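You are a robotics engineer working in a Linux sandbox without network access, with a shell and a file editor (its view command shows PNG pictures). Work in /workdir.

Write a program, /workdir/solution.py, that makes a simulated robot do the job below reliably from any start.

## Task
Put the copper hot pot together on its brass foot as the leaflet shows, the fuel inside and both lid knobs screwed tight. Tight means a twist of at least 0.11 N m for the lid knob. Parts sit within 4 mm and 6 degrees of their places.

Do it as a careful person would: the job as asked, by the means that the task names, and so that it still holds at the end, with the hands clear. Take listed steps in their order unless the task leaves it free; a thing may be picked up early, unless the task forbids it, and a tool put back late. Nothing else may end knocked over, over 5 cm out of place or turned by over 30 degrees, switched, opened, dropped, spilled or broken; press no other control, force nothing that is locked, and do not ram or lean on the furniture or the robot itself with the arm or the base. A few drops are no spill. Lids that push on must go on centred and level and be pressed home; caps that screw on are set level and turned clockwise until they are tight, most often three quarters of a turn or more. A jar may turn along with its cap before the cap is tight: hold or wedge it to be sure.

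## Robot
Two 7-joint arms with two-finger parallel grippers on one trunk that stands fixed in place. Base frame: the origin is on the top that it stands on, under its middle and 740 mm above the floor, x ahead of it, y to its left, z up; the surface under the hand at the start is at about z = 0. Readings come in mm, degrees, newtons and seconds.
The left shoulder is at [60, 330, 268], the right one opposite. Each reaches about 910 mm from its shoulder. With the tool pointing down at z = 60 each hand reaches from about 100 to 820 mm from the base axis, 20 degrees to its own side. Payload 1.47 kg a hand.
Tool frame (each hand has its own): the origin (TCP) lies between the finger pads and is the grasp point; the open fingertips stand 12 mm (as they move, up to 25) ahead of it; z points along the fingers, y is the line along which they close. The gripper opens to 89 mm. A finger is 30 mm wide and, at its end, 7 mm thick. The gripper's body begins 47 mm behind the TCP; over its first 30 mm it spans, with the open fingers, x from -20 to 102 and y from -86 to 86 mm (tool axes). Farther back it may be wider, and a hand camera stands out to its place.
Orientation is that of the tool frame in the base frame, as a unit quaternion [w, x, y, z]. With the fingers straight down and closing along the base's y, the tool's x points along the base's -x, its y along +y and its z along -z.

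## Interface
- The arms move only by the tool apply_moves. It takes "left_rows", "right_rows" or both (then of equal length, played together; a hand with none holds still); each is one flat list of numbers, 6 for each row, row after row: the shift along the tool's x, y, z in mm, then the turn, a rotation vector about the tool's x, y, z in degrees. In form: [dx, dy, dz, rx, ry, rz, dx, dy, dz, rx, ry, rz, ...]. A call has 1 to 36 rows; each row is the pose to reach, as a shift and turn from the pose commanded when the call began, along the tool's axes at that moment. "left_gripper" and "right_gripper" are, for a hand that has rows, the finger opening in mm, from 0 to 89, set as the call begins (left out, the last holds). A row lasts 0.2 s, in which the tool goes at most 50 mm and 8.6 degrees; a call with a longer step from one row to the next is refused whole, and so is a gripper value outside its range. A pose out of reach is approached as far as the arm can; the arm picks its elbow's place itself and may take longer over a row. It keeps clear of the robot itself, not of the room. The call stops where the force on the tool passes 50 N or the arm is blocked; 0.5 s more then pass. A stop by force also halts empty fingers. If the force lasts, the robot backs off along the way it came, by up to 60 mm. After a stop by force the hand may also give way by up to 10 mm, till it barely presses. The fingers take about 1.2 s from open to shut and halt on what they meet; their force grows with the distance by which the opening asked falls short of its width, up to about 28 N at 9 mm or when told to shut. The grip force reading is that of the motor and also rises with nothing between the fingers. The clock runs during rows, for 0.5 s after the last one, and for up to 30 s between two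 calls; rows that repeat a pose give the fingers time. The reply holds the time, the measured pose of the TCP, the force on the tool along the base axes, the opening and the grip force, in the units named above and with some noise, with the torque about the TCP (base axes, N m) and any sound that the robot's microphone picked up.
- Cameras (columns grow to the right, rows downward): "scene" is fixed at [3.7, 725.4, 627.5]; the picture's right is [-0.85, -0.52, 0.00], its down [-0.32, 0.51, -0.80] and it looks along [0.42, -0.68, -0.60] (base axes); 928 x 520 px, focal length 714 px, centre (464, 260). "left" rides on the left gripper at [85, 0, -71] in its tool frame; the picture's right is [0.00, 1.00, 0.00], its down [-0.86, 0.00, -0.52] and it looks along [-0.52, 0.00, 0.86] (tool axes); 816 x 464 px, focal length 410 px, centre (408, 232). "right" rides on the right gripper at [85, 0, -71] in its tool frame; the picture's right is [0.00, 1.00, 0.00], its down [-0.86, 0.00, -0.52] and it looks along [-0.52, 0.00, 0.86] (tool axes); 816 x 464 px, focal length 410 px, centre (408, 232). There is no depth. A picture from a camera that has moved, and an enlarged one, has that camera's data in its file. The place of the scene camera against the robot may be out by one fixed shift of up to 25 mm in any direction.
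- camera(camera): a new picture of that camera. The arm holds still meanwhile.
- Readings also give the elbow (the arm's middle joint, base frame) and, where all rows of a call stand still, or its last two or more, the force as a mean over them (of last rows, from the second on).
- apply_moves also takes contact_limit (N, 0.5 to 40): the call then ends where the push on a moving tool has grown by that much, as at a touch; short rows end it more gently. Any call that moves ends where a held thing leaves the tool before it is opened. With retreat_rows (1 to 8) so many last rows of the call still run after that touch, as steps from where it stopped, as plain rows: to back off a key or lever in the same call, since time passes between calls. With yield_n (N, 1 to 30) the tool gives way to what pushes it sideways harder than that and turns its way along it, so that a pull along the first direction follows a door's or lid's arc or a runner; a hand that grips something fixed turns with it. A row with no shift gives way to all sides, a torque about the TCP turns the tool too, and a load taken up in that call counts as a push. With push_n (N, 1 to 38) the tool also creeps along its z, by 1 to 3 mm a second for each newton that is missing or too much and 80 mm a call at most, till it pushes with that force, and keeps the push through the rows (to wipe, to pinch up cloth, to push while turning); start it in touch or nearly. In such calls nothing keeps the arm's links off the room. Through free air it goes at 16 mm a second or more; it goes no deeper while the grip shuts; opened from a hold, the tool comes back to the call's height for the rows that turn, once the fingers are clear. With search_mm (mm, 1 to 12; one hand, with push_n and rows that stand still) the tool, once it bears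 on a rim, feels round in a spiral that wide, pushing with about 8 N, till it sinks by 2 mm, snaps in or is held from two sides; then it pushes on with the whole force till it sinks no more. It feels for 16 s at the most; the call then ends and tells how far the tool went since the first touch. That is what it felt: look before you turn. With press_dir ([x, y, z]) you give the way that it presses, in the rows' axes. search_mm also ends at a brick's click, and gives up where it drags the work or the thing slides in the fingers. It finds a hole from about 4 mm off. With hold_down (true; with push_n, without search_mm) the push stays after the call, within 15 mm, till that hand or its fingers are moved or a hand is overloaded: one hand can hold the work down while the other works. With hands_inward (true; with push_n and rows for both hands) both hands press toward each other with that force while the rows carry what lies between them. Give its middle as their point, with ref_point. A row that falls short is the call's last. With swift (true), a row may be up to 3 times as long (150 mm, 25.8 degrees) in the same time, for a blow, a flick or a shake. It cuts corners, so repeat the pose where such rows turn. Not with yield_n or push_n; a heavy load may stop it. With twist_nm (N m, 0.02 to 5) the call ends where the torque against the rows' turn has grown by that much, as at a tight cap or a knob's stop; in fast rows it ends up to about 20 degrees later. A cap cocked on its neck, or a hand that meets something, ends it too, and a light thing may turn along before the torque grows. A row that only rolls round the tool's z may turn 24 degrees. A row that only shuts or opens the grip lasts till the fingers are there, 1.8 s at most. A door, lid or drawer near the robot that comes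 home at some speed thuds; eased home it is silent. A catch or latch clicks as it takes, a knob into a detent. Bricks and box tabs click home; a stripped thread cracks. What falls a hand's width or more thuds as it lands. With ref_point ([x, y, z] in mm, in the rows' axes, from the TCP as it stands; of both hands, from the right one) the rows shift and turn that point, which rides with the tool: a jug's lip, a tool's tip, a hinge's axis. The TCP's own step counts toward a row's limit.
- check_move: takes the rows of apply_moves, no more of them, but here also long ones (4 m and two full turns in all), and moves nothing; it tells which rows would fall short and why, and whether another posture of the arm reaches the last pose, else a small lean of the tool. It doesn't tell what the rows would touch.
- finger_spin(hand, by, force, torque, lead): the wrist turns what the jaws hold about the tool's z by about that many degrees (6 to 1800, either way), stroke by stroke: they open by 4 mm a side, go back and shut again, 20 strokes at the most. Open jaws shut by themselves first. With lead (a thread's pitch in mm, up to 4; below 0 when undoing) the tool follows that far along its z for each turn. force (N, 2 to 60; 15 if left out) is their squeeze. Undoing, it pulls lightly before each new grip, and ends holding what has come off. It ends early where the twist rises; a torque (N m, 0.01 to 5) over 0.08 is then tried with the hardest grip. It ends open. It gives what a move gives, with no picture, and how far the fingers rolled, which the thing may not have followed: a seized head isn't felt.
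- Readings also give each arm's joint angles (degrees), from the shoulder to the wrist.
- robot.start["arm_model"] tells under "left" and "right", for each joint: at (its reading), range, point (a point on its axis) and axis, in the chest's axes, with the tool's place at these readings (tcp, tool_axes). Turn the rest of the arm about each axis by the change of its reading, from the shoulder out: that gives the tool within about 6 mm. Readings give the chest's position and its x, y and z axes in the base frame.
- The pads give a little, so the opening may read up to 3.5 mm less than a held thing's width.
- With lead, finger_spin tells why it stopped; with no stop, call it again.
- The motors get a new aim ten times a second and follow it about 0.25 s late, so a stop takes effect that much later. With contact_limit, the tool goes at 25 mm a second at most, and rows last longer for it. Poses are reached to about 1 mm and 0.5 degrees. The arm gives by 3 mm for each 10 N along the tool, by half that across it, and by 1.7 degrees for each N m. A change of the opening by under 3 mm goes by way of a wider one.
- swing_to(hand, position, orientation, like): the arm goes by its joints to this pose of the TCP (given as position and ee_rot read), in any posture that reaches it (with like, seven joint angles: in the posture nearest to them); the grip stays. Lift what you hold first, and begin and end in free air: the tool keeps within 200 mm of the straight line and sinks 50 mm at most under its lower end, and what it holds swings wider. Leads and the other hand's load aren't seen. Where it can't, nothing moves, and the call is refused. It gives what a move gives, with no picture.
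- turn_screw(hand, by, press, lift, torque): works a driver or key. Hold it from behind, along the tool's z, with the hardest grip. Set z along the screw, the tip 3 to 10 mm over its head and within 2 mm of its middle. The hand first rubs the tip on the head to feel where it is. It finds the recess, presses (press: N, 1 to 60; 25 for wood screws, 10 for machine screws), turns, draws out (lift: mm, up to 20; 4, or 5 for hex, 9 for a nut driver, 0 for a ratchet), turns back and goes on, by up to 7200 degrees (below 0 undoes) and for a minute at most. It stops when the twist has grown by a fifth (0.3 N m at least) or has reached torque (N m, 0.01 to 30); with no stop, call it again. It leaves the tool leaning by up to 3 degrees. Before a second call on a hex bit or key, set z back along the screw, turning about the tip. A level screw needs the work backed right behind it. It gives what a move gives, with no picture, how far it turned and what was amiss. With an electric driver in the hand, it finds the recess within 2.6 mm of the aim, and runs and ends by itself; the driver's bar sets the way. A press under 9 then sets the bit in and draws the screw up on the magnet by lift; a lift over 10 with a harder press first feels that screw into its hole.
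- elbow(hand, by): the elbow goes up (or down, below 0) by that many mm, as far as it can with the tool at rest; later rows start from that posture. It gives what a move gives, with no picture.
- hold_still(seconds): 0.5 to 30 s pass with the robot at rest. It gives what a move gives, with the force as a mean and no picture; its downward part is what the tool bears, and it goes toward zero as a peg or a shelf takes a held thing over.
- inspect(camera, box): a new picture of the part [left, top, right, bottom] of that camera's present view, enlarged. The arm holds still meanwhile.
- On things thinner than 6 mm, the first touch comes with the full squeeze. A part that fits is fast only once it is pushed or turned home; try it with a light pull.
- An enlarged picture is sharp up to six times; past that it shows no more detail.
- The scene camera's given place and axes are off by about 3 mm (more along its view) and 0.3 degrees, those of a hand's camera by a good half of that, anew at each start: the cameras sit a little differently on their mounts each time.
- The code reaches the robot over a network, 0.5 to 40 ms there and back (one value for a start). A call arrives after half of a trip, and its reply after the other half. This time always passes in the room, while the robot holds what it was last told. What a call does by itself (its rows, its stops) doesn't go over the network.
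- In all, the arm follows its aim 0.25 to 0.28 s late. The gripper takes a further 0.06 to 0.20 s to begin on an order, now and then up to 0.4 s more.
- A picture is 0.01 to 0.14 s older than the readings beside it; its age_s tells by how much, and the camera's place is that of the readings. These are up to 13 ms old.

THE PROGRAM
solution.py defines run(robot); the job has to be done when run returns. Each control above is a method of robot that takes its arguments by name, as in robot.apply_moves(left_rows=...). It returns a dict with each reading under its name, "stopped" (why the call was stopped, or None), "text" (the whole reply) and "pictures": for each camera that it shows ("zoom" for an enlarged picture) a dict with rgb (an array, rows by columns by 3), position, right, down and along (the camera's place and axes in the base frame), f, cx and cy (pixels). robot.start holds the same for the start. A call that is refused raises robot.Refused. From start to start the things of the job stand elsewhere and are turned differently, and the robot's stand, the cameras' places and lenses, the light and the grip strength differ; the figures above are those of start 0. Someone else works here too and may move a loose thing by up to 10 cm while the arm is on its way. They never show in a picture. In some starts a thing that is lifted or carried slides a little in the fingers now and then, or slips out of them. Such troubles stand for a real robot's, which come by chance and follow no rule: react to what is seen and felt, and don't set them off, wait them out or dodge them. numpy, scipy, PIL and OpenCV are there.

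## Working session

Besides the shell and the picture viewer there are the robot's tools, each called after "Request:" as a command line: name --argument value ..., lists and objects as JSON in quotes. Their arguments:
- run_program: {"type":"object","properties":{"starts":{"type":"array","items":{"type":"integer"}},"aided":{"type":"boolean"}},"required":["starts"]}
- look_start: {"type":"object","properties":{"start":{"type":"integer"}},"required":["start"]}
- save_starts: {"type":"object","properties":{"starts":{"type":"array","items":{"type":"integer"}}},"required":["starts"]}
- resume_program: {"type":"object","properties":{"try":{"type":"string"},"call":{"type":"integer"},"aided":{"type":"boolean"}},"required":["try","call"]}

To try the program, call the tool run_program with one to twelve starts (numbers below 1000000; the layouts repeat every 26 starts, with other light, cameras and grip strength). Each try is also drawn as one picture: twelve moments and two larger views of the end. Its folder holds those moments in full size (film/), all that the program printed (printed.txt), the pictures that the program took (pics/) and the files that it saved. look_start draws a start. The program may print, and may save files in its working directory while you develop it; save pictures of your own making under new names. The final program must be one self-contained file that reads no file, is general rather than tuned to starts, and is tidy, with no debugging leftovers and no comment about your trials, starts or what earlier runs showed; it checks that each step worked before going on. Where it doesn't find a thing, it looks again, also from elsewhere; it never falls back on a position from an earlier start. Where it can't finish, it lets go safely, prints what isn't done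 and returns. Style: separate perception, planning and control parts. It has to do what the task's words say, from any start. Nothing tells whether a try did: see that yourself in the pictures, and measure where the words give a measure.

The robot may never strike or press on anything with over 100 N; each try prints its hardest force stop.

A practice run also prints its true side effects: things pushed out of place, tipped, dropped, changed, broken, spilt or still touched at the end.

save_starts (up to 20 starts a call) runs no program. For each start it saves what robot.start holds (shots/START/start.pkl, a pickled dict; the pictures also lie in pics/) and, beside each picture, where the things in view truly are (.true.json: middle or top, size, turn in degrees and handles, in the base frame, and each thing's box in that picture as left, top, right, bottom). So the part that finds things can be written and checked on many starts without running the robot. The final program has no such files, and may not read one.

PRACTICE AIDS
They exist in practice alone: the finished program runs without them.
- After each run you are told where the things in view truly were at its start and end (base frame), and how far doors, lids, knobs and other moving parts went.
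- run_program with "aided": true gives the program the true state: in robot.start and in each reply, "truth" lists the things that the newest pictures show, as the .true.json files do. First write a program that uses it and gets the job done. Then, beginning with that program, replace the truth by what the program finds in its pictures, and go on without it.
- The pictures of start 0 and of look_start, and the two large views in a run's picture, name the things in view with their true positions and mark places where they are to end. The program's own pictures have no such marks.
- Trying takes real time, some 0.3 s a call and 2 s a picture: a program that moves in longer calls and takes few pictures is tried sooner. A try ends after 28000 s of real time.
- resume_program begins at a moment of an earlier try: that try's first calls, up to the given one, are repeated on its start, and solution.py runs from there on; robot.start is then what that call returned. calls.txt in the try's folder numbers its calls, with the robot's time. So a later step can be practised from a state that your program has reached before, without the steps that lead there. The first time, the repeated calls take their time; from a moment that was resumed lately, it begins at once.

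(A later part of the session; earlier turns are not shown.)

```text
[136] The vented stand is fitted.
[167]   copper bowl: 0.8 mm off, 0.1 mm high, 0.1 degrees askew; 0.98 0.97
[167] The copper bowl is fitted.
[218]   copper chimney: 0.6 mm off, 0.3 mm high, 0.3 degrees askew; 0.99 0.99
[218] The copper chimney is fitted.
[249]   ring lid: 0.9 mm off, 0.1 mm high, 0.3 degrees askew; 0.92 0.91
[249] The ring lid is fitted.
[262] Setback: stopped in row 10 (right hand): the held thing left the tool; the commanded pose is now the measured one.
[411]   lid [ -0.4   3.1 106.8] turned -2.8, knob r 64.5 z 8.4
[411] The lid knob is fitted.
[423] The lid knob is not where it was.
[555] Not done: lid knob, brass damper; the lid knob is not to be found.

start 7: the program ran to its end; ended at 591 s after 432 calls; force stops 0; side effects: none; picture: runs/016_start7/film.png
truly, at the start (base frame, mm): brass foot middle [298.0, 70.0, 7.0], turned -90.0 degrees; fuel cup middle [464.0, 164.0, 11.0], turned -126.0 degrees; fuel tablet middle [445.0, 85.0, 9.0], turned 79.0 degrees; vented stand middle [446.0, 288.0, 29.0], turned 77.0 degrees; copper bowl middle [243.0, 268.0, 38.0], turned -24.0 degrees; copper chimney middle [368.0, -93.0, 35.0], turned -29.0 degrees; ring lid middle [188.0, -128.0, 16.0], turned -12.0 degrees; brass damper middle [479.0, -26.0, 16.0], turned -70.0 degrees; lid knob middle [524.0, -196.0, 13.0], turned -146.0 degrees; lid knob middle [400.0, -199.0, 13.0], turned 146.0 degrees; copper pot leaflet middle [635.0, 114.0, 133.0], turned -89.0 degrees; slotted divider middle [346.0, -386.0, 37.0], turned 0.0 degrees; bitter melon ring middle [375.0, 508.0, 13.0], turned 141.0 degrees; bitter melon ring middle [302.0, 508.0, 13.0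], turned 124.0 degrees; slotted divider middle [346.0, -421.0, 37.0], turned 0.0 degrees; bitter melon ring middle [229.0, 508.0, 13.0], turned 107.0 degrees
truly, at the end (base frame, mm): brass foot middle [298.0, 70.0, 7.0], turned -90.0 degrees; fuel cup middle [298.0, 70.0, 17.0], turned -156.0 degrees; vented stand middle [299.0, 71.0, 35.0], turned 30.0 degrees; copper bowl middle [300.0, 72.0, 94.0], turned -138.0 degrees; copper chimney middle [300.0, 72.0, 153.0], turned -32.0 degrees; ring lid middle [300.0, 73.0, 122.0], turned 43.0 degrees; brass damper middle [300.0, 71.0, 196.0], turned -70.0 degrees; lid knob middle [348.0, 117.0, 128.0], turned 32.0 degrees; lid knob middle [252.0, 29.0, 128.0], turned -161.0 degrees; pierced corn round middle [229.0, 582.0, 17.0], turned 107.0 degrees; pierced corn round middle [156.0, 582.0, 17.0], turned 90.0 degrees; pierced corn round middle [302.0, 582.0, 17.0], turned 124.0 degrees; pierced lotus slice middle [208.0, 695.0, 12.0], turned 141.0 degrees; bitter melon ring middle [229.0, 508.0, 13.0], turned 107.0 degrees; food tray middle [266.0, 545.0, 6.0], turned -90.0 degrees; slotted divider middle [346.0, -491.0, 37.0], turned 0.0 degrees
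[75]   fuel cup: 0.6 mm off, 0.2 mm high, 0.1 degrees askew; 1.00 1.00
[75] The fuel cup is fitted.
[98]   fuel tablet: 0.9 mm off, 0.5 mm high, 0.2 degrees askew; 0.98 0.98
[98] The fuel tablet is fitted.
[124]   vented stand: 0.5 mm off, 1.0 mm high, 0.1 degrees askew; 0.96 0.80
[124] The vented stand is fitted.
[159]   copper bowl: 0.4 mm off, -0.0 mm high, 0.2 degrees askew; 0.90 0.91
[159] The copper bowl is fitted.
[184]   copper chimney: 1.0 mm off, 0.4 mm high, 0.2 degrees askew; 0.99 0.99
[184] The copper chimney is fitted.
[191] Setback: the arm fell short.
[219]   ring lid: 1.9 mm off, -0.1 mm high, 0.0 degrees askew; 0.86 0.86
[219] The ring lid is fitted.
[399]   lid [  1.4   3.1 105.9] turned -2.8, knob r 64.6 z 8.5
[399] The lid knob is fitted.
[560]   lid [  1.5   2.9 105.9] turned 1.2, knob r 64.9 z 9.1
[560] The lid knob is fitted.
[586]   brass damper: 0.5 mm off, -0.2 mm high, 0.2 degrees askew; 0.92 0.92
[586] The brass damper is fitted.
[586] The hot pot is together.

start 8: the program ran to its end; ended at 573 s after 424 calls; force stops 0; side effects: none; picture: runs/016_start8/film.png
truly, at the start (base frame, mm): brass foot middle [265.0, 66.0, 7.0], turned -96.0 degrees; fuel cup middle [451.0, 179.0, 11.0], turned -111.0 degrees; fuel tablet middle [478.0, 71.0, 9.0], turned 83.0 degrees; vented stand middle [451.0, 287.0, 29.0], turned 104.0 degrees; copper bowl middle [272.0, 293.0, 38.0], turned -3.0 degrees; copper chimney middle [404.0, 101.0, 35.0], turned 90.0 degrees; ring lid middle [249.0, -245.0, 16.0], turned 73.0 degrees; brass damper middle [393.0, -30.0, 16.0], turned -179.0 degrees; lid knob middle [274.0, -94.0, 13.0], turned 54.0 degrees; lid knob middle [434.0, -302.0, 13.0], turned 166.0 degrees; copper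 pot leaflet middle [633.0, 52.0, 133.0], turned -91.0 degrees; skewer leaflet middle [609.0, 655.0, 133.0], turned -90.0 degrees; slotted divider middle [346.0, -386.0, 37.0], turned 0.0 degrees; slotted divider middle [346.0, -421.0, 37.0], turned 0.0 degrees; slotted divider middle [346.0, -456.0, 37.0], turned 0.0 degrees; food tray middle [266.0, 545.0, 6.0], turned -90.0 degrees
truly, at the end (base frame, mm): brass foot middle [265.0, 65.0, 7.0], turned -96.0 degrees; vented stand middle [266.0, 66.0, 35.0], turned 58.0 degrees; copper bowl middle [265.0, 65.0, 94.0], turned 46.0 degrees; copper chimney middle [265.0, 65.0, 153.0], turned 76.0 degrees; ring lid middle [263.0, 66.0, 122.0], turned 46.0 degrees; brass damper middle [264.0, 65.0, 196.0], turned -179.0 degrees; lid knob middle [218.0, 20.0, 128.0], turned -17.0 degrees; lid knob middle [309.0, 113.0, 128.0], turned -45.0 degrees; food tray middle [266.0, 545.0, 6.0], turned -90.0 degrees; slotted divider middle [346.0, -491.0, 37.0], turned 0.0 degrees; square pot middle [346.0, -675.0, 32.0], turned -90.0 degrees; slotted divider middle [346.0, -456.0, 37.0], turned 0.0 degrees; slotted divider middle [346.0, -421.0, 37.0], turned 0.0 degrees; divider rack middle [346.0, -439.0, 14.0], turned -90.0 degrees; slotted divider middle [346.0, -386.0, 37.0], turned 0.0 degrees
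[76]   fuel cup: 0.4 mm off, -0.2 mm high, 0.5 degrees askew; 0.94 0.95
[76] The fuel cup is fitted.
[100]   fuel tablet: 1.6 mm off, 0.3 mm high, 0.6 degrees askew; 0.98 1.00
[100] The fuel tablet is fitted.
[125]   vented stand: 1.3 mm off, 0.5 mm high, 0.4 degrees askew; 0.98 0.86
[125] The vented stand is fitted.
[156]   copper bowl: 1.4 mm off, 0.1 mm high, 0.3 degrees askew; 0.96 0.92
[156] The copper bowl is fitted.
[181]   copper chimney: 0.4 mm off, -0.8 mm high, 0.4 degrees askew; 0.99 0.84
[181] The copper chimney is fitted.
[212]   ring lid: 1.4 mm off, -0.4 mm high, 0.5 degrees askew; 0.92 0.87
[212] The ring lid is fitted.
[392]   lid [ -1.2   0.7 106.4] turned -3.0, knob r 64.7 z 8.8
[392] The lid knob is fitted.
[545]   lid [ -2.3   0.2 106.4] turned 1.9, knob r 64.4 z 8.1
[545] The lid knob is fitted.
[568]   brass damper: 1.0 mm off, -1.2 mm high, 0.3 degrees askew; 0.91 0.91
[568] The brass damper is fitted.
[568] The hot pot is together.

start 9: the program ran to its end; ended at 529 s after 411 calls; force stops 0; side effects: none; picture: runs/016_start9/film.png
truly, at the start (base frame, mm): brass foot middle [338.0, 256.0, 7.0], turned -92.0 degrees; fuel cup middle [482.0, 309.0, 11.0], turned 99.0 degrees; fuel tablet middle [353.0, 392.0, 9.0], turned -92.0 degrees; vented stand middle [403.0, 503.0, 29.0], turned 106.0 degrees; copper bowl middle [207.0, 546.0, 38.0], turned 160.0 degrees; copper chimney middle [238.0, 125.0, 35.0], turned -173.0 degrees; ring lid middle [330.0, -34.0, 16.0], turned -9.0 degrees; brass damper middle [313.0, 118.0, 16.0], turned 7.0 degrees; lid knob middle [456.0, -35.0, 13.0], turned -118.0 degrees; lid knob middle [390.0, 108.0, 13.0], turned -119.0 degrees; copper pot leaflet middle [634.0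, 278.0, 133.0], turned -91.0 degrees; bitter melon ring middle [375.0, 708.0, 13.0], turned 141.0 degrees; slotted divider middle [346.0, -186.0, 37.0], turned 0.0 degrees; bitter melon ring middle [302.0, 708.0, 13.0], turned 124.0 degrees; slotted divider middle [346.0, -221.0, 37.0], turned 0.0 degrees; bitter melon ring middle [229.0, 708.0, 13.0], turned 107.0 degrees
truly, at the end (base frame, mm): brass foot middle [338.0, 256.0, 7.0], turned -92.0 degrees; fuel cup middle [339.0, 256.0, 17.0], turned 98.0 degrees; vented stand middle [340.0, 256.0, 35.0], turned 60.0 degrees; copper bowl middle [340.0, 255.0, 94.0], turned 73.0 degrees; copper chimney middle [340.0, 255.0, 153.0], turned -145.0 degrees; ring lid middle [340.0, 255.0, 122.0], turned 73.0 degrees; brass damper middle [341.0, 254.0, 196.0], turned 37.0 degrees; lid knob middle [359.0, 317.0, 128.0], turned 64.0 degrees; lid knob middle [321.0, 193.0, 128.0], turned 132.0 degrees; bitter melon ring middle [229.0, 708.0, 13.0], turned 107.0 degrees; bitter melon ring middle [156.0, 708.0, 13.0], turned 90.0 degrees; bitter melon ring middle [302.0, 708.0, 13.0], turned 124.0 degrees; food tray middle [266.0, 745.0, 6.0], turned -90.0 degrees; pierced corn round middle [229.0, 782.0, 17.0], turned 107.0 degrees; square pot middle [346.0, -475.0, 32.0], turned -90.0 degrees; pierced corn round middle [156.0, 782.0, 17.0], turned 90.0 degrees
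[74]   fuel cup: 0.8 mm off, 0.3 mm high, 0.2 degrees askew; 1.00 1.00
[74] The fuel cup is fitted.
[95]   fuel tablet: 1.7 mm off, 1.4 mm high, 0.3 degrees askew; 0.91 0.94
[95] The fuel tablet is fitted.
[120]   vented stand: 0.7 mm off, 1.2 mm high, 0.2 degrees askew; 0.98 0.79
[120] The vented stand is fitted.
[151]   copper bowl: 1.5 mm off, 0.1 mm high, 0.2 degrees askew; 0.99 0.99
[151] The copper bowl is fitted.
[174]   copper chimney: 0.7 mm off, 0.5 mm high, 0.4 degrees askew; 0.99 0.99
[174] The copper chimney is fitted.
[205]   ring lid: 1.1 mm off, 0.1 mm high, 0.1 degrees askew; 0.89 0.90
[205] The ring lid is fitted.
[354]   lid [ -0.5  -1.  106.1] turned -0.1, knob r 64.9 z 9.1
[354] The lid knob is fitted.
[502]   lid [  1.7  -1.3 106.1] turned -1.5, knob r 64.8 z 9.2
[502] The lid knob is fitted.
[525]   brass damper: 1.2 mm off, -0.1 mm high, 0.4 degrees askew; 0.94 0.95
[525] The brass damper is fitted.
[525] The hot pot is together.

start 10: the program ran to its end; ended at 190 s after 143 calls; force stops 0; side effects: none; picture: runs/016_start10/film.png
truly, at the start (base frame, mm): brass foot middle [140.0, -4.0, 7.0], turned -96.0 degrees; fuel cup middle [447.0, 176.0, 11.0], turned 82.0 degrees; fuel tablet middle [439.0, 89.0, 9.0], turned -61.0 degrees; vented stand middle [451.0, 323.0, 29.0], turned -10.0 degrees; copper bowl middle [262.0, 218.0, 38.0], turned 47.0 degrees; copper chimney middle [416.0, 6.0, 35.0], turned -141.0 degrees; ring lid middle [238.0, -210.0, 16.0], turned 82.0 degrees; brass damper middle [516.0, -292.0, 16.0], turned 61.0 degrees; lid knob middle [391.0, -233.0, 13.0], turned -152.0 degrees; lid knob middle [453.0, -111.0, 13.0], turned -170.0 degrees; copper pot leaflet middle [630.0, 70.0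, 133.0], turned -90.0 degrees; slotted divider middle [346.0, -386.0, 37.0], turned 0.0 degrees; slotted divider middle [346.0, -421.0, 37.0], turned 0.0 degrees; slotted divider middle [346.0, -456.0, 37.0], turned 0.0 degrees; slotted divider middle [346.0, -491.0, 37.0], turned 0.0 degrees; nine-cell pot leaflet middle [630.0, -645.0, 133.0], turned -90.0 degrees
truly, at the end (base frame, mm): brass foot middle [140.0, -4.0, 7.0], turned -96.0 degrees; fuel cup middle [186.0, 12.0, 25.0], turned 59.0 degrees; fuel tablet middle [439.0, 89.0, 9.0], turned -61.0 degrees; vented stand middle [451.0, 323.0, 29.0], turned -10.0 degrees; copper bowl middle [262.0, 218.0, 38.0], turned 47.0 degrees; copper chimney middle [416.0, 6.0, 35.0], turned -141.0 degrees; ring lid middle [238.0, -210.0, 16.0], turned 82.0 degrees; brass damper middle [516.0, -292.0, 16.0], turned 61.0 degrees; lid knob middle [391.0, -233.0, 13.0], turned -152.0 degrees; lid knob middle [453.0, -111.0, 13.0], turned -170.0 degrees; pierced corn round middle [229.0, 582.0, 17.0], turned 107.0 degrees; pierced corn round middle [156.0, 582.0, 17.0], turned 90.0 degrees; pierced corn round middle [302.0, 582.0, 17.0], turned 124.0 degrees; pierced lotus slice middle [208.0, 695.0, 12.0], turned 141.0 degrees; bitter melon ring middle [229.0, 508.0, 13.0], turned 107.0 degrees; fish cake tube middle [131.0, 695.0, 17.0], turned 141.0 degrees
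[71] The fuel cup stopped 8.3 mm over its seat.
[73] Setback: the brass foot is not where it was.
[95] Setback: the brass foot is not where it was.
[116] Setback: the brass foot is not where it was.
[138] Setback: the brass foot is not where it was.
[160] Setback: the brass foot is not where it was.
[182] Setback: stopped in row 7 (left hand): the held thing left the tool; the commanded pose is now the measured one.
[185] Not done: fuel cup, fuel tablet, vented stand, copper bowl, copper chimney, ring lid, lid knob, lid knob, brass damper; fitting the fuel cup failed 6 times.

start 11: the program ran to its end; ended at 680 s after 550 calls; force stops 0; side effects: none; picture: runs/016_start11/film.png
truly, at the start (base frame, mm): brass foot middle [284.0, 268.0, 7.0], turned -97.0 degrees; fuel cup middle [441.0, 371.0, 11.0], turned 91.0 degrees; fuel tablet middle [421.0, 238.0, 9.0], turned -127.0 degrees; vented stand middle [421.0, 515.0, 29.0], turned 106.0 degrees; copper bowl middle [221.0, 490.0, 38.0], turned -125.0 degrees; copper chimney middle [424.0, 34.0, 35.0], turned 178.0 degrees; ring lid middle [262.0, 41.0, 16.0], turned 170.0 degrees; brass damper middle [454.0, 138.0, 16.0], turned -157.0 degrees; lid knob middle [444.0, -60.0, 13.0], turned 159.0 degrees; lid knob middle [532.0, 25.0, 13.0], turned -15.0 degrees; copper pot leaflet middle [630.0, 270.0, 133.0], turned -90.0 degrees; slotted divider middle [346.0, -186.0, 37.0], turned 0.0 degrees; bitter melon ring middle [375.0, 708.0, 13.0], turned 141.0 degrees; bitter melon ring middle [303.0, 708.0, 13.0], turned 124.0 degrees; slotted divider middle [346.0, -222.0, 37.0], turned 0.0 degrees; bitter melon ring middle [229.0, 708.0, 13.0], turned 107.0 degrees
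truly, at the end (base frame, mm): brass foot middle [284.0, 268.0, 7.0], turned -97.0 degrees; fuel cup middle [285.0, 268.0, 17.0], turned 78.0 degrees; vented stand middle [283.0, 268.0, 35.0], turned 48.0 degrees; copper bowl middle [284.0, 269.0, 94.0], turned -106.0 degrees; copper chimney middle [284.0, 269.0, 153.0], turned -165.0 degrees; ring lid middle [282.0, 269.0, 122.0], turned -109.0 degrees; brass damper middle [283.0, 269.0, 196.0], turned -142.0 degrees; lid knob middle [303.0, 331.0, 128.0], turned -134.0 degrees; lid knob middle [261.0, 208.0, 128.0], turned 25.0 degrees; bitter melon ring middle [229.0, 708.0, 13.0], turned 107.0 degrees; bitter melon ring middle [157.0, 708.0, 13.0], turned 90.0 degrees; bitter melon ring middle [303.0, 708.0, 13.0], turned 124.0 degrees; food tray middle [266.0, 745.0, 6.0], turned -90.0 degrees; pierced corn round middle [229.0, 782.0, 17.0], turned 107.0 degrees; bitter melon ring middle [375.0, 708.0, 13.0], turned 141.0 degrees; pierced corn round middle [303.0, 782.0, 17.0], turned 124.0 degrees
[64] Setback: stopped in row 2 (left hand): the held thing left the tool; the commanded pose is now the measured one.
[80] Setback: stopped in row 7 (left hand): the held thing left the tool; the commanded pose is now the measured one.
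[86] The fuel cup is not where it was.
[113]   fuel cup: 0.5 mm off, 0.2 mm high, 0.1 degrees askew; 1.00 1.00
[113] The fuel cup is fitted.
[134]   fuel tablet: 2.7 mm off, 1.2 mm high, 0.2 degrees askew; 0.98 1.00
[134] The fuel tablet is fitted.
[148] Setback: stopped in row 8 (left hand): the held thing left the tool; the commanded pose is now the measured one.
[154] The vented stand is not where it was.
[183]   vented stand: 0.2 mm off, 1.1 mm high, 0.1 degrees askew; 0.98 0.75
[183] The vented stand is fitted.
[215]   copper bowl: 1.1 mm off, 0.1 mm high, 0.3 degrees askew; 0.98 0.97
[215] The copper bowl is fitted.
[231] Setback: stopped in row 8 (left hand): the held thing left the tool; the commanded pose is now the measured one.
[238] The copper chimney is not where it was.
[267]   copper chimney: 0.6 mm off, -0.1 mm high, 0.1 degrees askew; 0.99 1.00
[267] The copper chimney is fitted.
[297]   ring lid: 0.9 mm off, -0.2 mm high, 0.1 degrees askew; 0.91 0.91
[297] The ring lid is fitted.
[454]   lid [ -2.6   1.4 105.9] turned -3.7, knob r 64.8 z 9.0
[454] The lid knob is fitted.
[610]   lid [ -1.6   1.4 105.9] turned -0.8, knob r 64.9 z 9.2
[610] The lid knob is fitted.
[624] Setback: stopped in row 8 (left hand): the held thing left the tool; the commanded pose is now the measured one.
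[631] The brass damper is not where it was.
[642] Setback: the brass damper is no longer under the hand.
[647] The brass damper is not where it was.
[676]   brass damper: 0.7 mm off, -0.2 mm high, 0.2 degrees askew; 0.96 0.96
[676] The brass damper is fitted.
[676] The hot pot is together.

start 12: the program ran to its end; ended at 568 s after 430 calls; force stops 0; side effects: none; picture: runs/016_start12/film.png
truly, at the start (base frame, mm): brass foot middle [261.0, 359.0, 7.0], turned -102.0 degrees; fuel cup middle [423.0, 473.0, 11.0], turned -99.0 degrees; fuel tablet middle [489.0, 402.0, 9.0], turned -165.0 degrees; vented stand middle [442.0, 596.0, 29.0], turned 21.0 degrees; copper bowl middle [198.0, 580.0, 38.0], turned 48.0 degrees; copper chimney middle [466.0, 327.0, 35.0], turned -179.0 degrees; ring lid middle [296.0, 141.0, 16.0], turned 18.0 degrees; brass damper middle [394.0, 326.0, 16.0], turned 93.0 degrees; lid knob middle [386.0, 9.0, 13.0], turned -6.0 degrees; lid knob middle [463.0, 216.0, 13.0], turned 151.0 degrees; slotted divider middle [346.0, -86.0, 37.0], turned 0.0 degrees; copper pot leaflet middle [630.0, 339.0, 133.0], turned -89.0 degrees; slotted divider middle [346.0, -121.0, 37.0], turned 0.0 degrees; slotted divider middle [346.0, -156.0, 37.0], turned 0.0 degrees; slotted divider middle [346.0, -191.0, 37.0], turned 0.0 degrees; divider rack middle [346.0, -139.0, 14.0], turned -90.0 degrees
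truly, at the end (base frame, mm): brass foot middle [261.0, 359.0, 7.0], turned -102.0 degrees; fuel cup middle [261.0, 360.0, 17.0], turned -114.0 degrees; vented stand middle [260.0, 358.0, 35.0], turned -12.0 degrees; copper bowl middle [260.0, 359.0, 94.0], turned 85.0 degrees; copper chimney middle [260.0, 359.0, 153.0], turned 176.0 degrees; ring lid middle [260.0, 358.0, 122.0], turned 84.0 degrees; brass damper middle [260.0, 358.0, 196.0], turned 108.0 degrees; lid knob middle [266.0, 423.0, 128.0], turned 72.0 degrees; lid knob middle [253.0, 294.0, 128.0], turned 69.0 degrees; bitter melon ring middle [302.0, 808.0, 13.0], turned 124.0 degrees; bitter melon ring middle [375.0, 808.0, 13.0], turned 141.0 degrees; food tray middle [266.0, 845.0, 6.0], turned -90.0 degrees; square pot middle [346.0, -375.0, 32.0], turned -90.0 degrees
[71]   fuel cup: 1.4 mm off, 0.6 mm high, 0.0 degrees askew; 0.95 0.96
[71] The fuel cup is fitted.
[104]   fuel tablet: 0.2 mm off, 0.9 mm high, 0.1 degrees askew; 0.97 0.95
[104] The fuel tablet is fitted.
[129]   vented stand: 1.3 mm off, 1.2 mm high, 0.1 degrees askew; 0.97 0.67
[129] The vented stand is fitted.
[167]   copper bowl: 1.9 mm off, -0.0 mm high, 0.3 degrees askew; 0.96 0.91
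[171] The copper bowl is fitted.
[196]   copper chimney: 0.4 mm off, 0.5 mm high, 0.6 degrees askew; 1.00 0.97
[196] The copper chimney is fitted.
[226]   ring lid: 1.8 mm off, -0.1 mm high, 0.2 degrees askew; 0.82 0.83
[230] The ring lid is fitted.
[396]   lid [ -3.   -0.1 106.6] turned -6.5, knob r 64.8 z 8.9
[396] The lid knob is fitted.
[540]   lid [ -0.6  -0.9 106.6] turned -1.1, knob r 64.7 z 8.8
[540] The lid knob is fitted.
[565]   brass damper: 1.1 mm off, 0.0 mm high, 0.3 degrees askew; 0.91 0.91
[565] The brass damper is fitted.
[565] The hot pot is together.

start 15: the program ran to its end; ended at 589 s after 443 calls; force stops 0; side effects: none; picture: runs/016_start15/film.png
truly, at the start (base frame, mm): brass foot middle [251.0, 67.0, 7.0], turned 124.0 degrees; fuel cup middle [406.0, 131.0, 11.0], turned 56.0 degrees; fuel tablet middle [388.0, 50.0, 9.0], turned 1.0 degrees; vented stand middle [486.0, 328.0, 29.0], turned -89.0 degrees; copper bowl middle [336.0, 275.0, 38.0], turned -3.0 degrees; copper chimney middle [469.0, 12.0, 35.0], turned 84.0 degrees; ring lid middle [302.0, -168.0, 16.0], turned 37.0 degrees; brass damper middle [456.0, -141.0, 16.0], turned 92.0 degrees; lid knob middle [527.0, -211.0, 13.0], turned 8.0 degrees; lid knob middle [503.0, -260.0, 13.0], turned -151.0 degrees; copper pot leaflet middle [633.0, 40.0, 133.0], turned -88.0 degrees; slotted divider middle [346.0, -386.0, 37.0], turned 0.0 degrees; slotted divider middle [346.0, -421.0, 37.0], turned 0.0 degrees; slotted divider middle [346.0, -456.0, 37.0], turned 0.0 degrees; divider rack middle [346.0, -439.0, 14.0], turned -90.0 degrees; slotted divider middle [346.0, -491.0, 37.0], turned 0.0 degrees
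truly, at the end (base frame, mm): brass foot middle [251.0, 67.0, 7.0], turned 124.0 degrees; fuel cup middle [251.0, 66.0, 17.0], turned 26.0 degrees; fuel tablet middle [253.0, 65.0, 19.0], turned -14.0 degrees; vented stand middle [251.0, 68.0, 35.0], turned -150.0 degrees; copper bowl middle [249.0, 68.0, 94.0], turned -33.0 degrees; copper chimney middle [249.0, 68.0, 153.0], turned 66.0 degrees; ring lid middle [248.0, 67.0, 122.0], turned 148.0 degrees; brass damper middle [249.0, 68.0, 196.0], turned 138.0 degrees; lid knob middle [193.0, 102.0, 128.0], turned 148.0 degrees; pierced corn round middle [229.0, 582.0, 17.0], turned 107.0 degrees; pierced corn round middle [156.0, 582.0, 17.0], turned 90.0 degrees; bitter melon ring middle [229.0, 508.0, 13.0], turned 107.0 degrees; fish cake tube middle [131.0, 695.0, 17.0], turned 141.0 degrees; food tray middle [266.0, 545.0, 6.0], turned -90.0 degrees; bitter melon ring middle [156.0, 508.0, 13.0], turned 90.0 degrees; slotted divider middle [346.0, -491.0, 37.0], turned 0.0 degrees
[60] Setback: the fuel cup is no longer under the hand.
[65] The fuel cup is not where it was.
[92]   fuel cup: 1.4 mm off, 0.5 mm high, 0.2 degrees askew; 1.00 1.00
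[92] The fuel cup is fitted.
[114]   fuel tablet: 2.1 mm off, 0.6 mm high, 0.3 degrees askew; 0.98 0.98
[114] The fuel tablet is fitted.
[141]   vented stand: 0.9 mm off, 1.2 mm high, 0.2 degrees askew; 0.98 0.73
[141] The vented stand is fitted.
[170]   copper bowl: 0.5 mm off, -0.1 mm high, 0.2 degrees askew; 0.98 0.97
[170] The copper bowl is fitted.
[197]   copper chimney: 0.1 mm off, 0.5 mm high, 0.0 degrees askew; 0.98 0.98
[197] The copper chimney is fitted.
[226]   ring lid: 1.9 mm off, 0.5 mm high, 0.2 degrees askew; 0.89 0.85
[226] The ring lid is fitted.
[408]   lid [ -2.2   0.5 106.5] turned -1.7, knob r 64.8 z 8.8
[408] The lid knob is fitted.
[559]   lid [ -3.9   0.2 106.5] turned 0.4, knob r 64.7 z 8.8
[559] The lid knob is fitted.
[583]   brass damper: 0.2 mm off, 0.2 mm high, 0.1 degrees askew; 0.94 0.94
[583] The brass damper is fitted.
[583] The hot pot is together.

start 20: the program ran to its end; ended at 473 s after 512 calls; force stops 6, the hardest at 54 N; side effects: none; picture: runs/016_start20/film.png
truly, at the start (base frame, mm): brass foot middle [248.0, 420.0, 7.0], turned -90.0 degrees; fuel cup middle [432.0, 509.0, 11.0], turned 102.0 degrees; fuel tablet middle [407.0, 434.0, 9.0], turned -10.0 degrees; vented stand middle [357.0, 641.0, 29.0], turned 94.0 degrees; copper bowl middle [51.0, 571.0, 38.0], turned -172.0 degrees; copper chimney middle [427.0, 339.0, 35.0], turned 84.0 degrees; ring lid middle [246.0, 144.0, 16.0], turned -162.0 degrees; brass damper middle [453.0, 126.0, 16.0], turned -100.0 degrees; lid knob middle [263.0, 576.0, 13.0], turned 92.0 degrees; lid knob middle [106.0, 426.0, 13.0], turned 38.0 degrees; slotted divider middle [296.0, -36.0, 37.0], turned 0.0 degrees; slotted divider middle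 [296.0, -72.0, 37.0], turned 0.0 degrees; bitter melon ring middle [107.0, 858.0, 13.0], turned 90.0 degrees; slotted divider middle [296.0, -106.0, 37.0], turned 0.0 degrees; bitter melon ring middle [179.0, 858.0, 13.0], turned 107.0 degrees; divider rack middle [296.0, -89.0, 14.0], turned -90.0 degrees
truly, at the end (base frame, mm): brass foot middle [248.0, 420.0, 7.0], turned -90.0 degrees; vented stand middle [248.0, 421.0, 35.0], turned 77.0 degrees; copper bowl middle [249.0, 423.0, 94.0], turned 45.0 degrees; copper chimney middle [249.0, 423.0, 153.0], turned 114.0 degrees; ring lid middle [250.0, 424.0, 122.0], turned -135.0 degrees; brass damper middle [453.0, 126.0, 16.0], turned -100.0 degrees; lid knob middle [296.0, 470.0, 128.0], turned -135.0 degrees; lid knob middle [106.0, 426.0, 13.0], turned 38.0 degrees; bitter melon ring middle [253.0, 858.0, 13.0], turned 124.0 degrees; bitter melon ring middle [179.0, 858.0, 13.0], turned 107.0 degrees; bitter melon ring middle [325.0, 858.0, 13.0], turned 141.0 degrees; food tray middle [216.0, 895.0, 6.0], turned -90.0 degrees; square pot middle [296.0, -325.0, 32.0], turned -90.0 degrees; pierced corn round middle [253.0, 932.0, 17.0], turned 124.0 degrees
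[60] Setback: the fuel cup is no longer under the hand.
[65] The fuel cup is not where it was.
[89] The fuel cup stopped 26.4 mm over its seat.
[92] The fuel cup stopped 26.4 mm over its seat.
[96] The fuel cup stopped 26.4 mm over its seat.
[96] Setback: the fuel cup does not go home.
[128]   fuel cup: 1.4 mm off, -0.2 mm high, 0.3 degrees askew; 1.00 1.00
[128] The fuel cup is fitted.
[150]   fuel tablet: 1.5 mm off, 0.5 mm high, 0.4 degrees askew; 0.97 0.97
[150] The fuel tablet is fitted.
[176]   vented stand: 0.9 mm off, 0.7 mm high, 0.2 degrees askew; 0.94 0.85
[176] The vented stand is fitted.
[217]   copper bowl: 0.5 mm off, 0.0 mm high, 0.1 degrees askew; 0.96 0.95
[223] The copper bowl is fitted.
[248] The copper chimney stopped 0.2 mm over its seat.
[259]   copper chimney: 0.4 mm off, 0.2 mm high, 0.3 degrees askew; 0.99 0.98
[259] The copper chimney is fitted.
[293]   ring lid: 0.9 mm off, 0.0 mm high, 0.3 degrees askew; 0.85 0.85
[293] The ring lid is fitted.
[448]   lid [  2.4   3.2 106.2] turned 0.3, knob r 64.6 z 8.4
[448] The lid knob is fitted.
[456] Setback: stopped in row 23 (right hand): the force on the tool passed its limit at 54 N (the readings are from after the stop); the commanded pose is now the measured one.
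[458] Setback: stopped in row 4 (right hand): the force on the tool passed its limit at 50 N (the readings are from after the stop); the commanded pose is now the measured one.
[461] Setback: stopped in row 4 (right hand): the force on the tool passed its limit at 50 N (the readings are from after the stop); the commanded pose is now the measured one.
[463] Setback: stopped in row 4 (right hand): the force on the tool passed its limit at 50 N (the readings are from after the stop); the commanded pose is now the measured one.
[466] Setback: stopped in row 4 (right hand): the force on the tool passed its limit at 50 N (the readings are from after the stop); the commanded pose is now the measured one.
[468] Setback: stopped in row 4 (right hand): the force on the tool passed its limit at 50 N (the readings are from after the stop); the commanded pose is now the measured one.
[469] Not done: lid knob, brass damper; fitting the lid knob failed 6 times.
```

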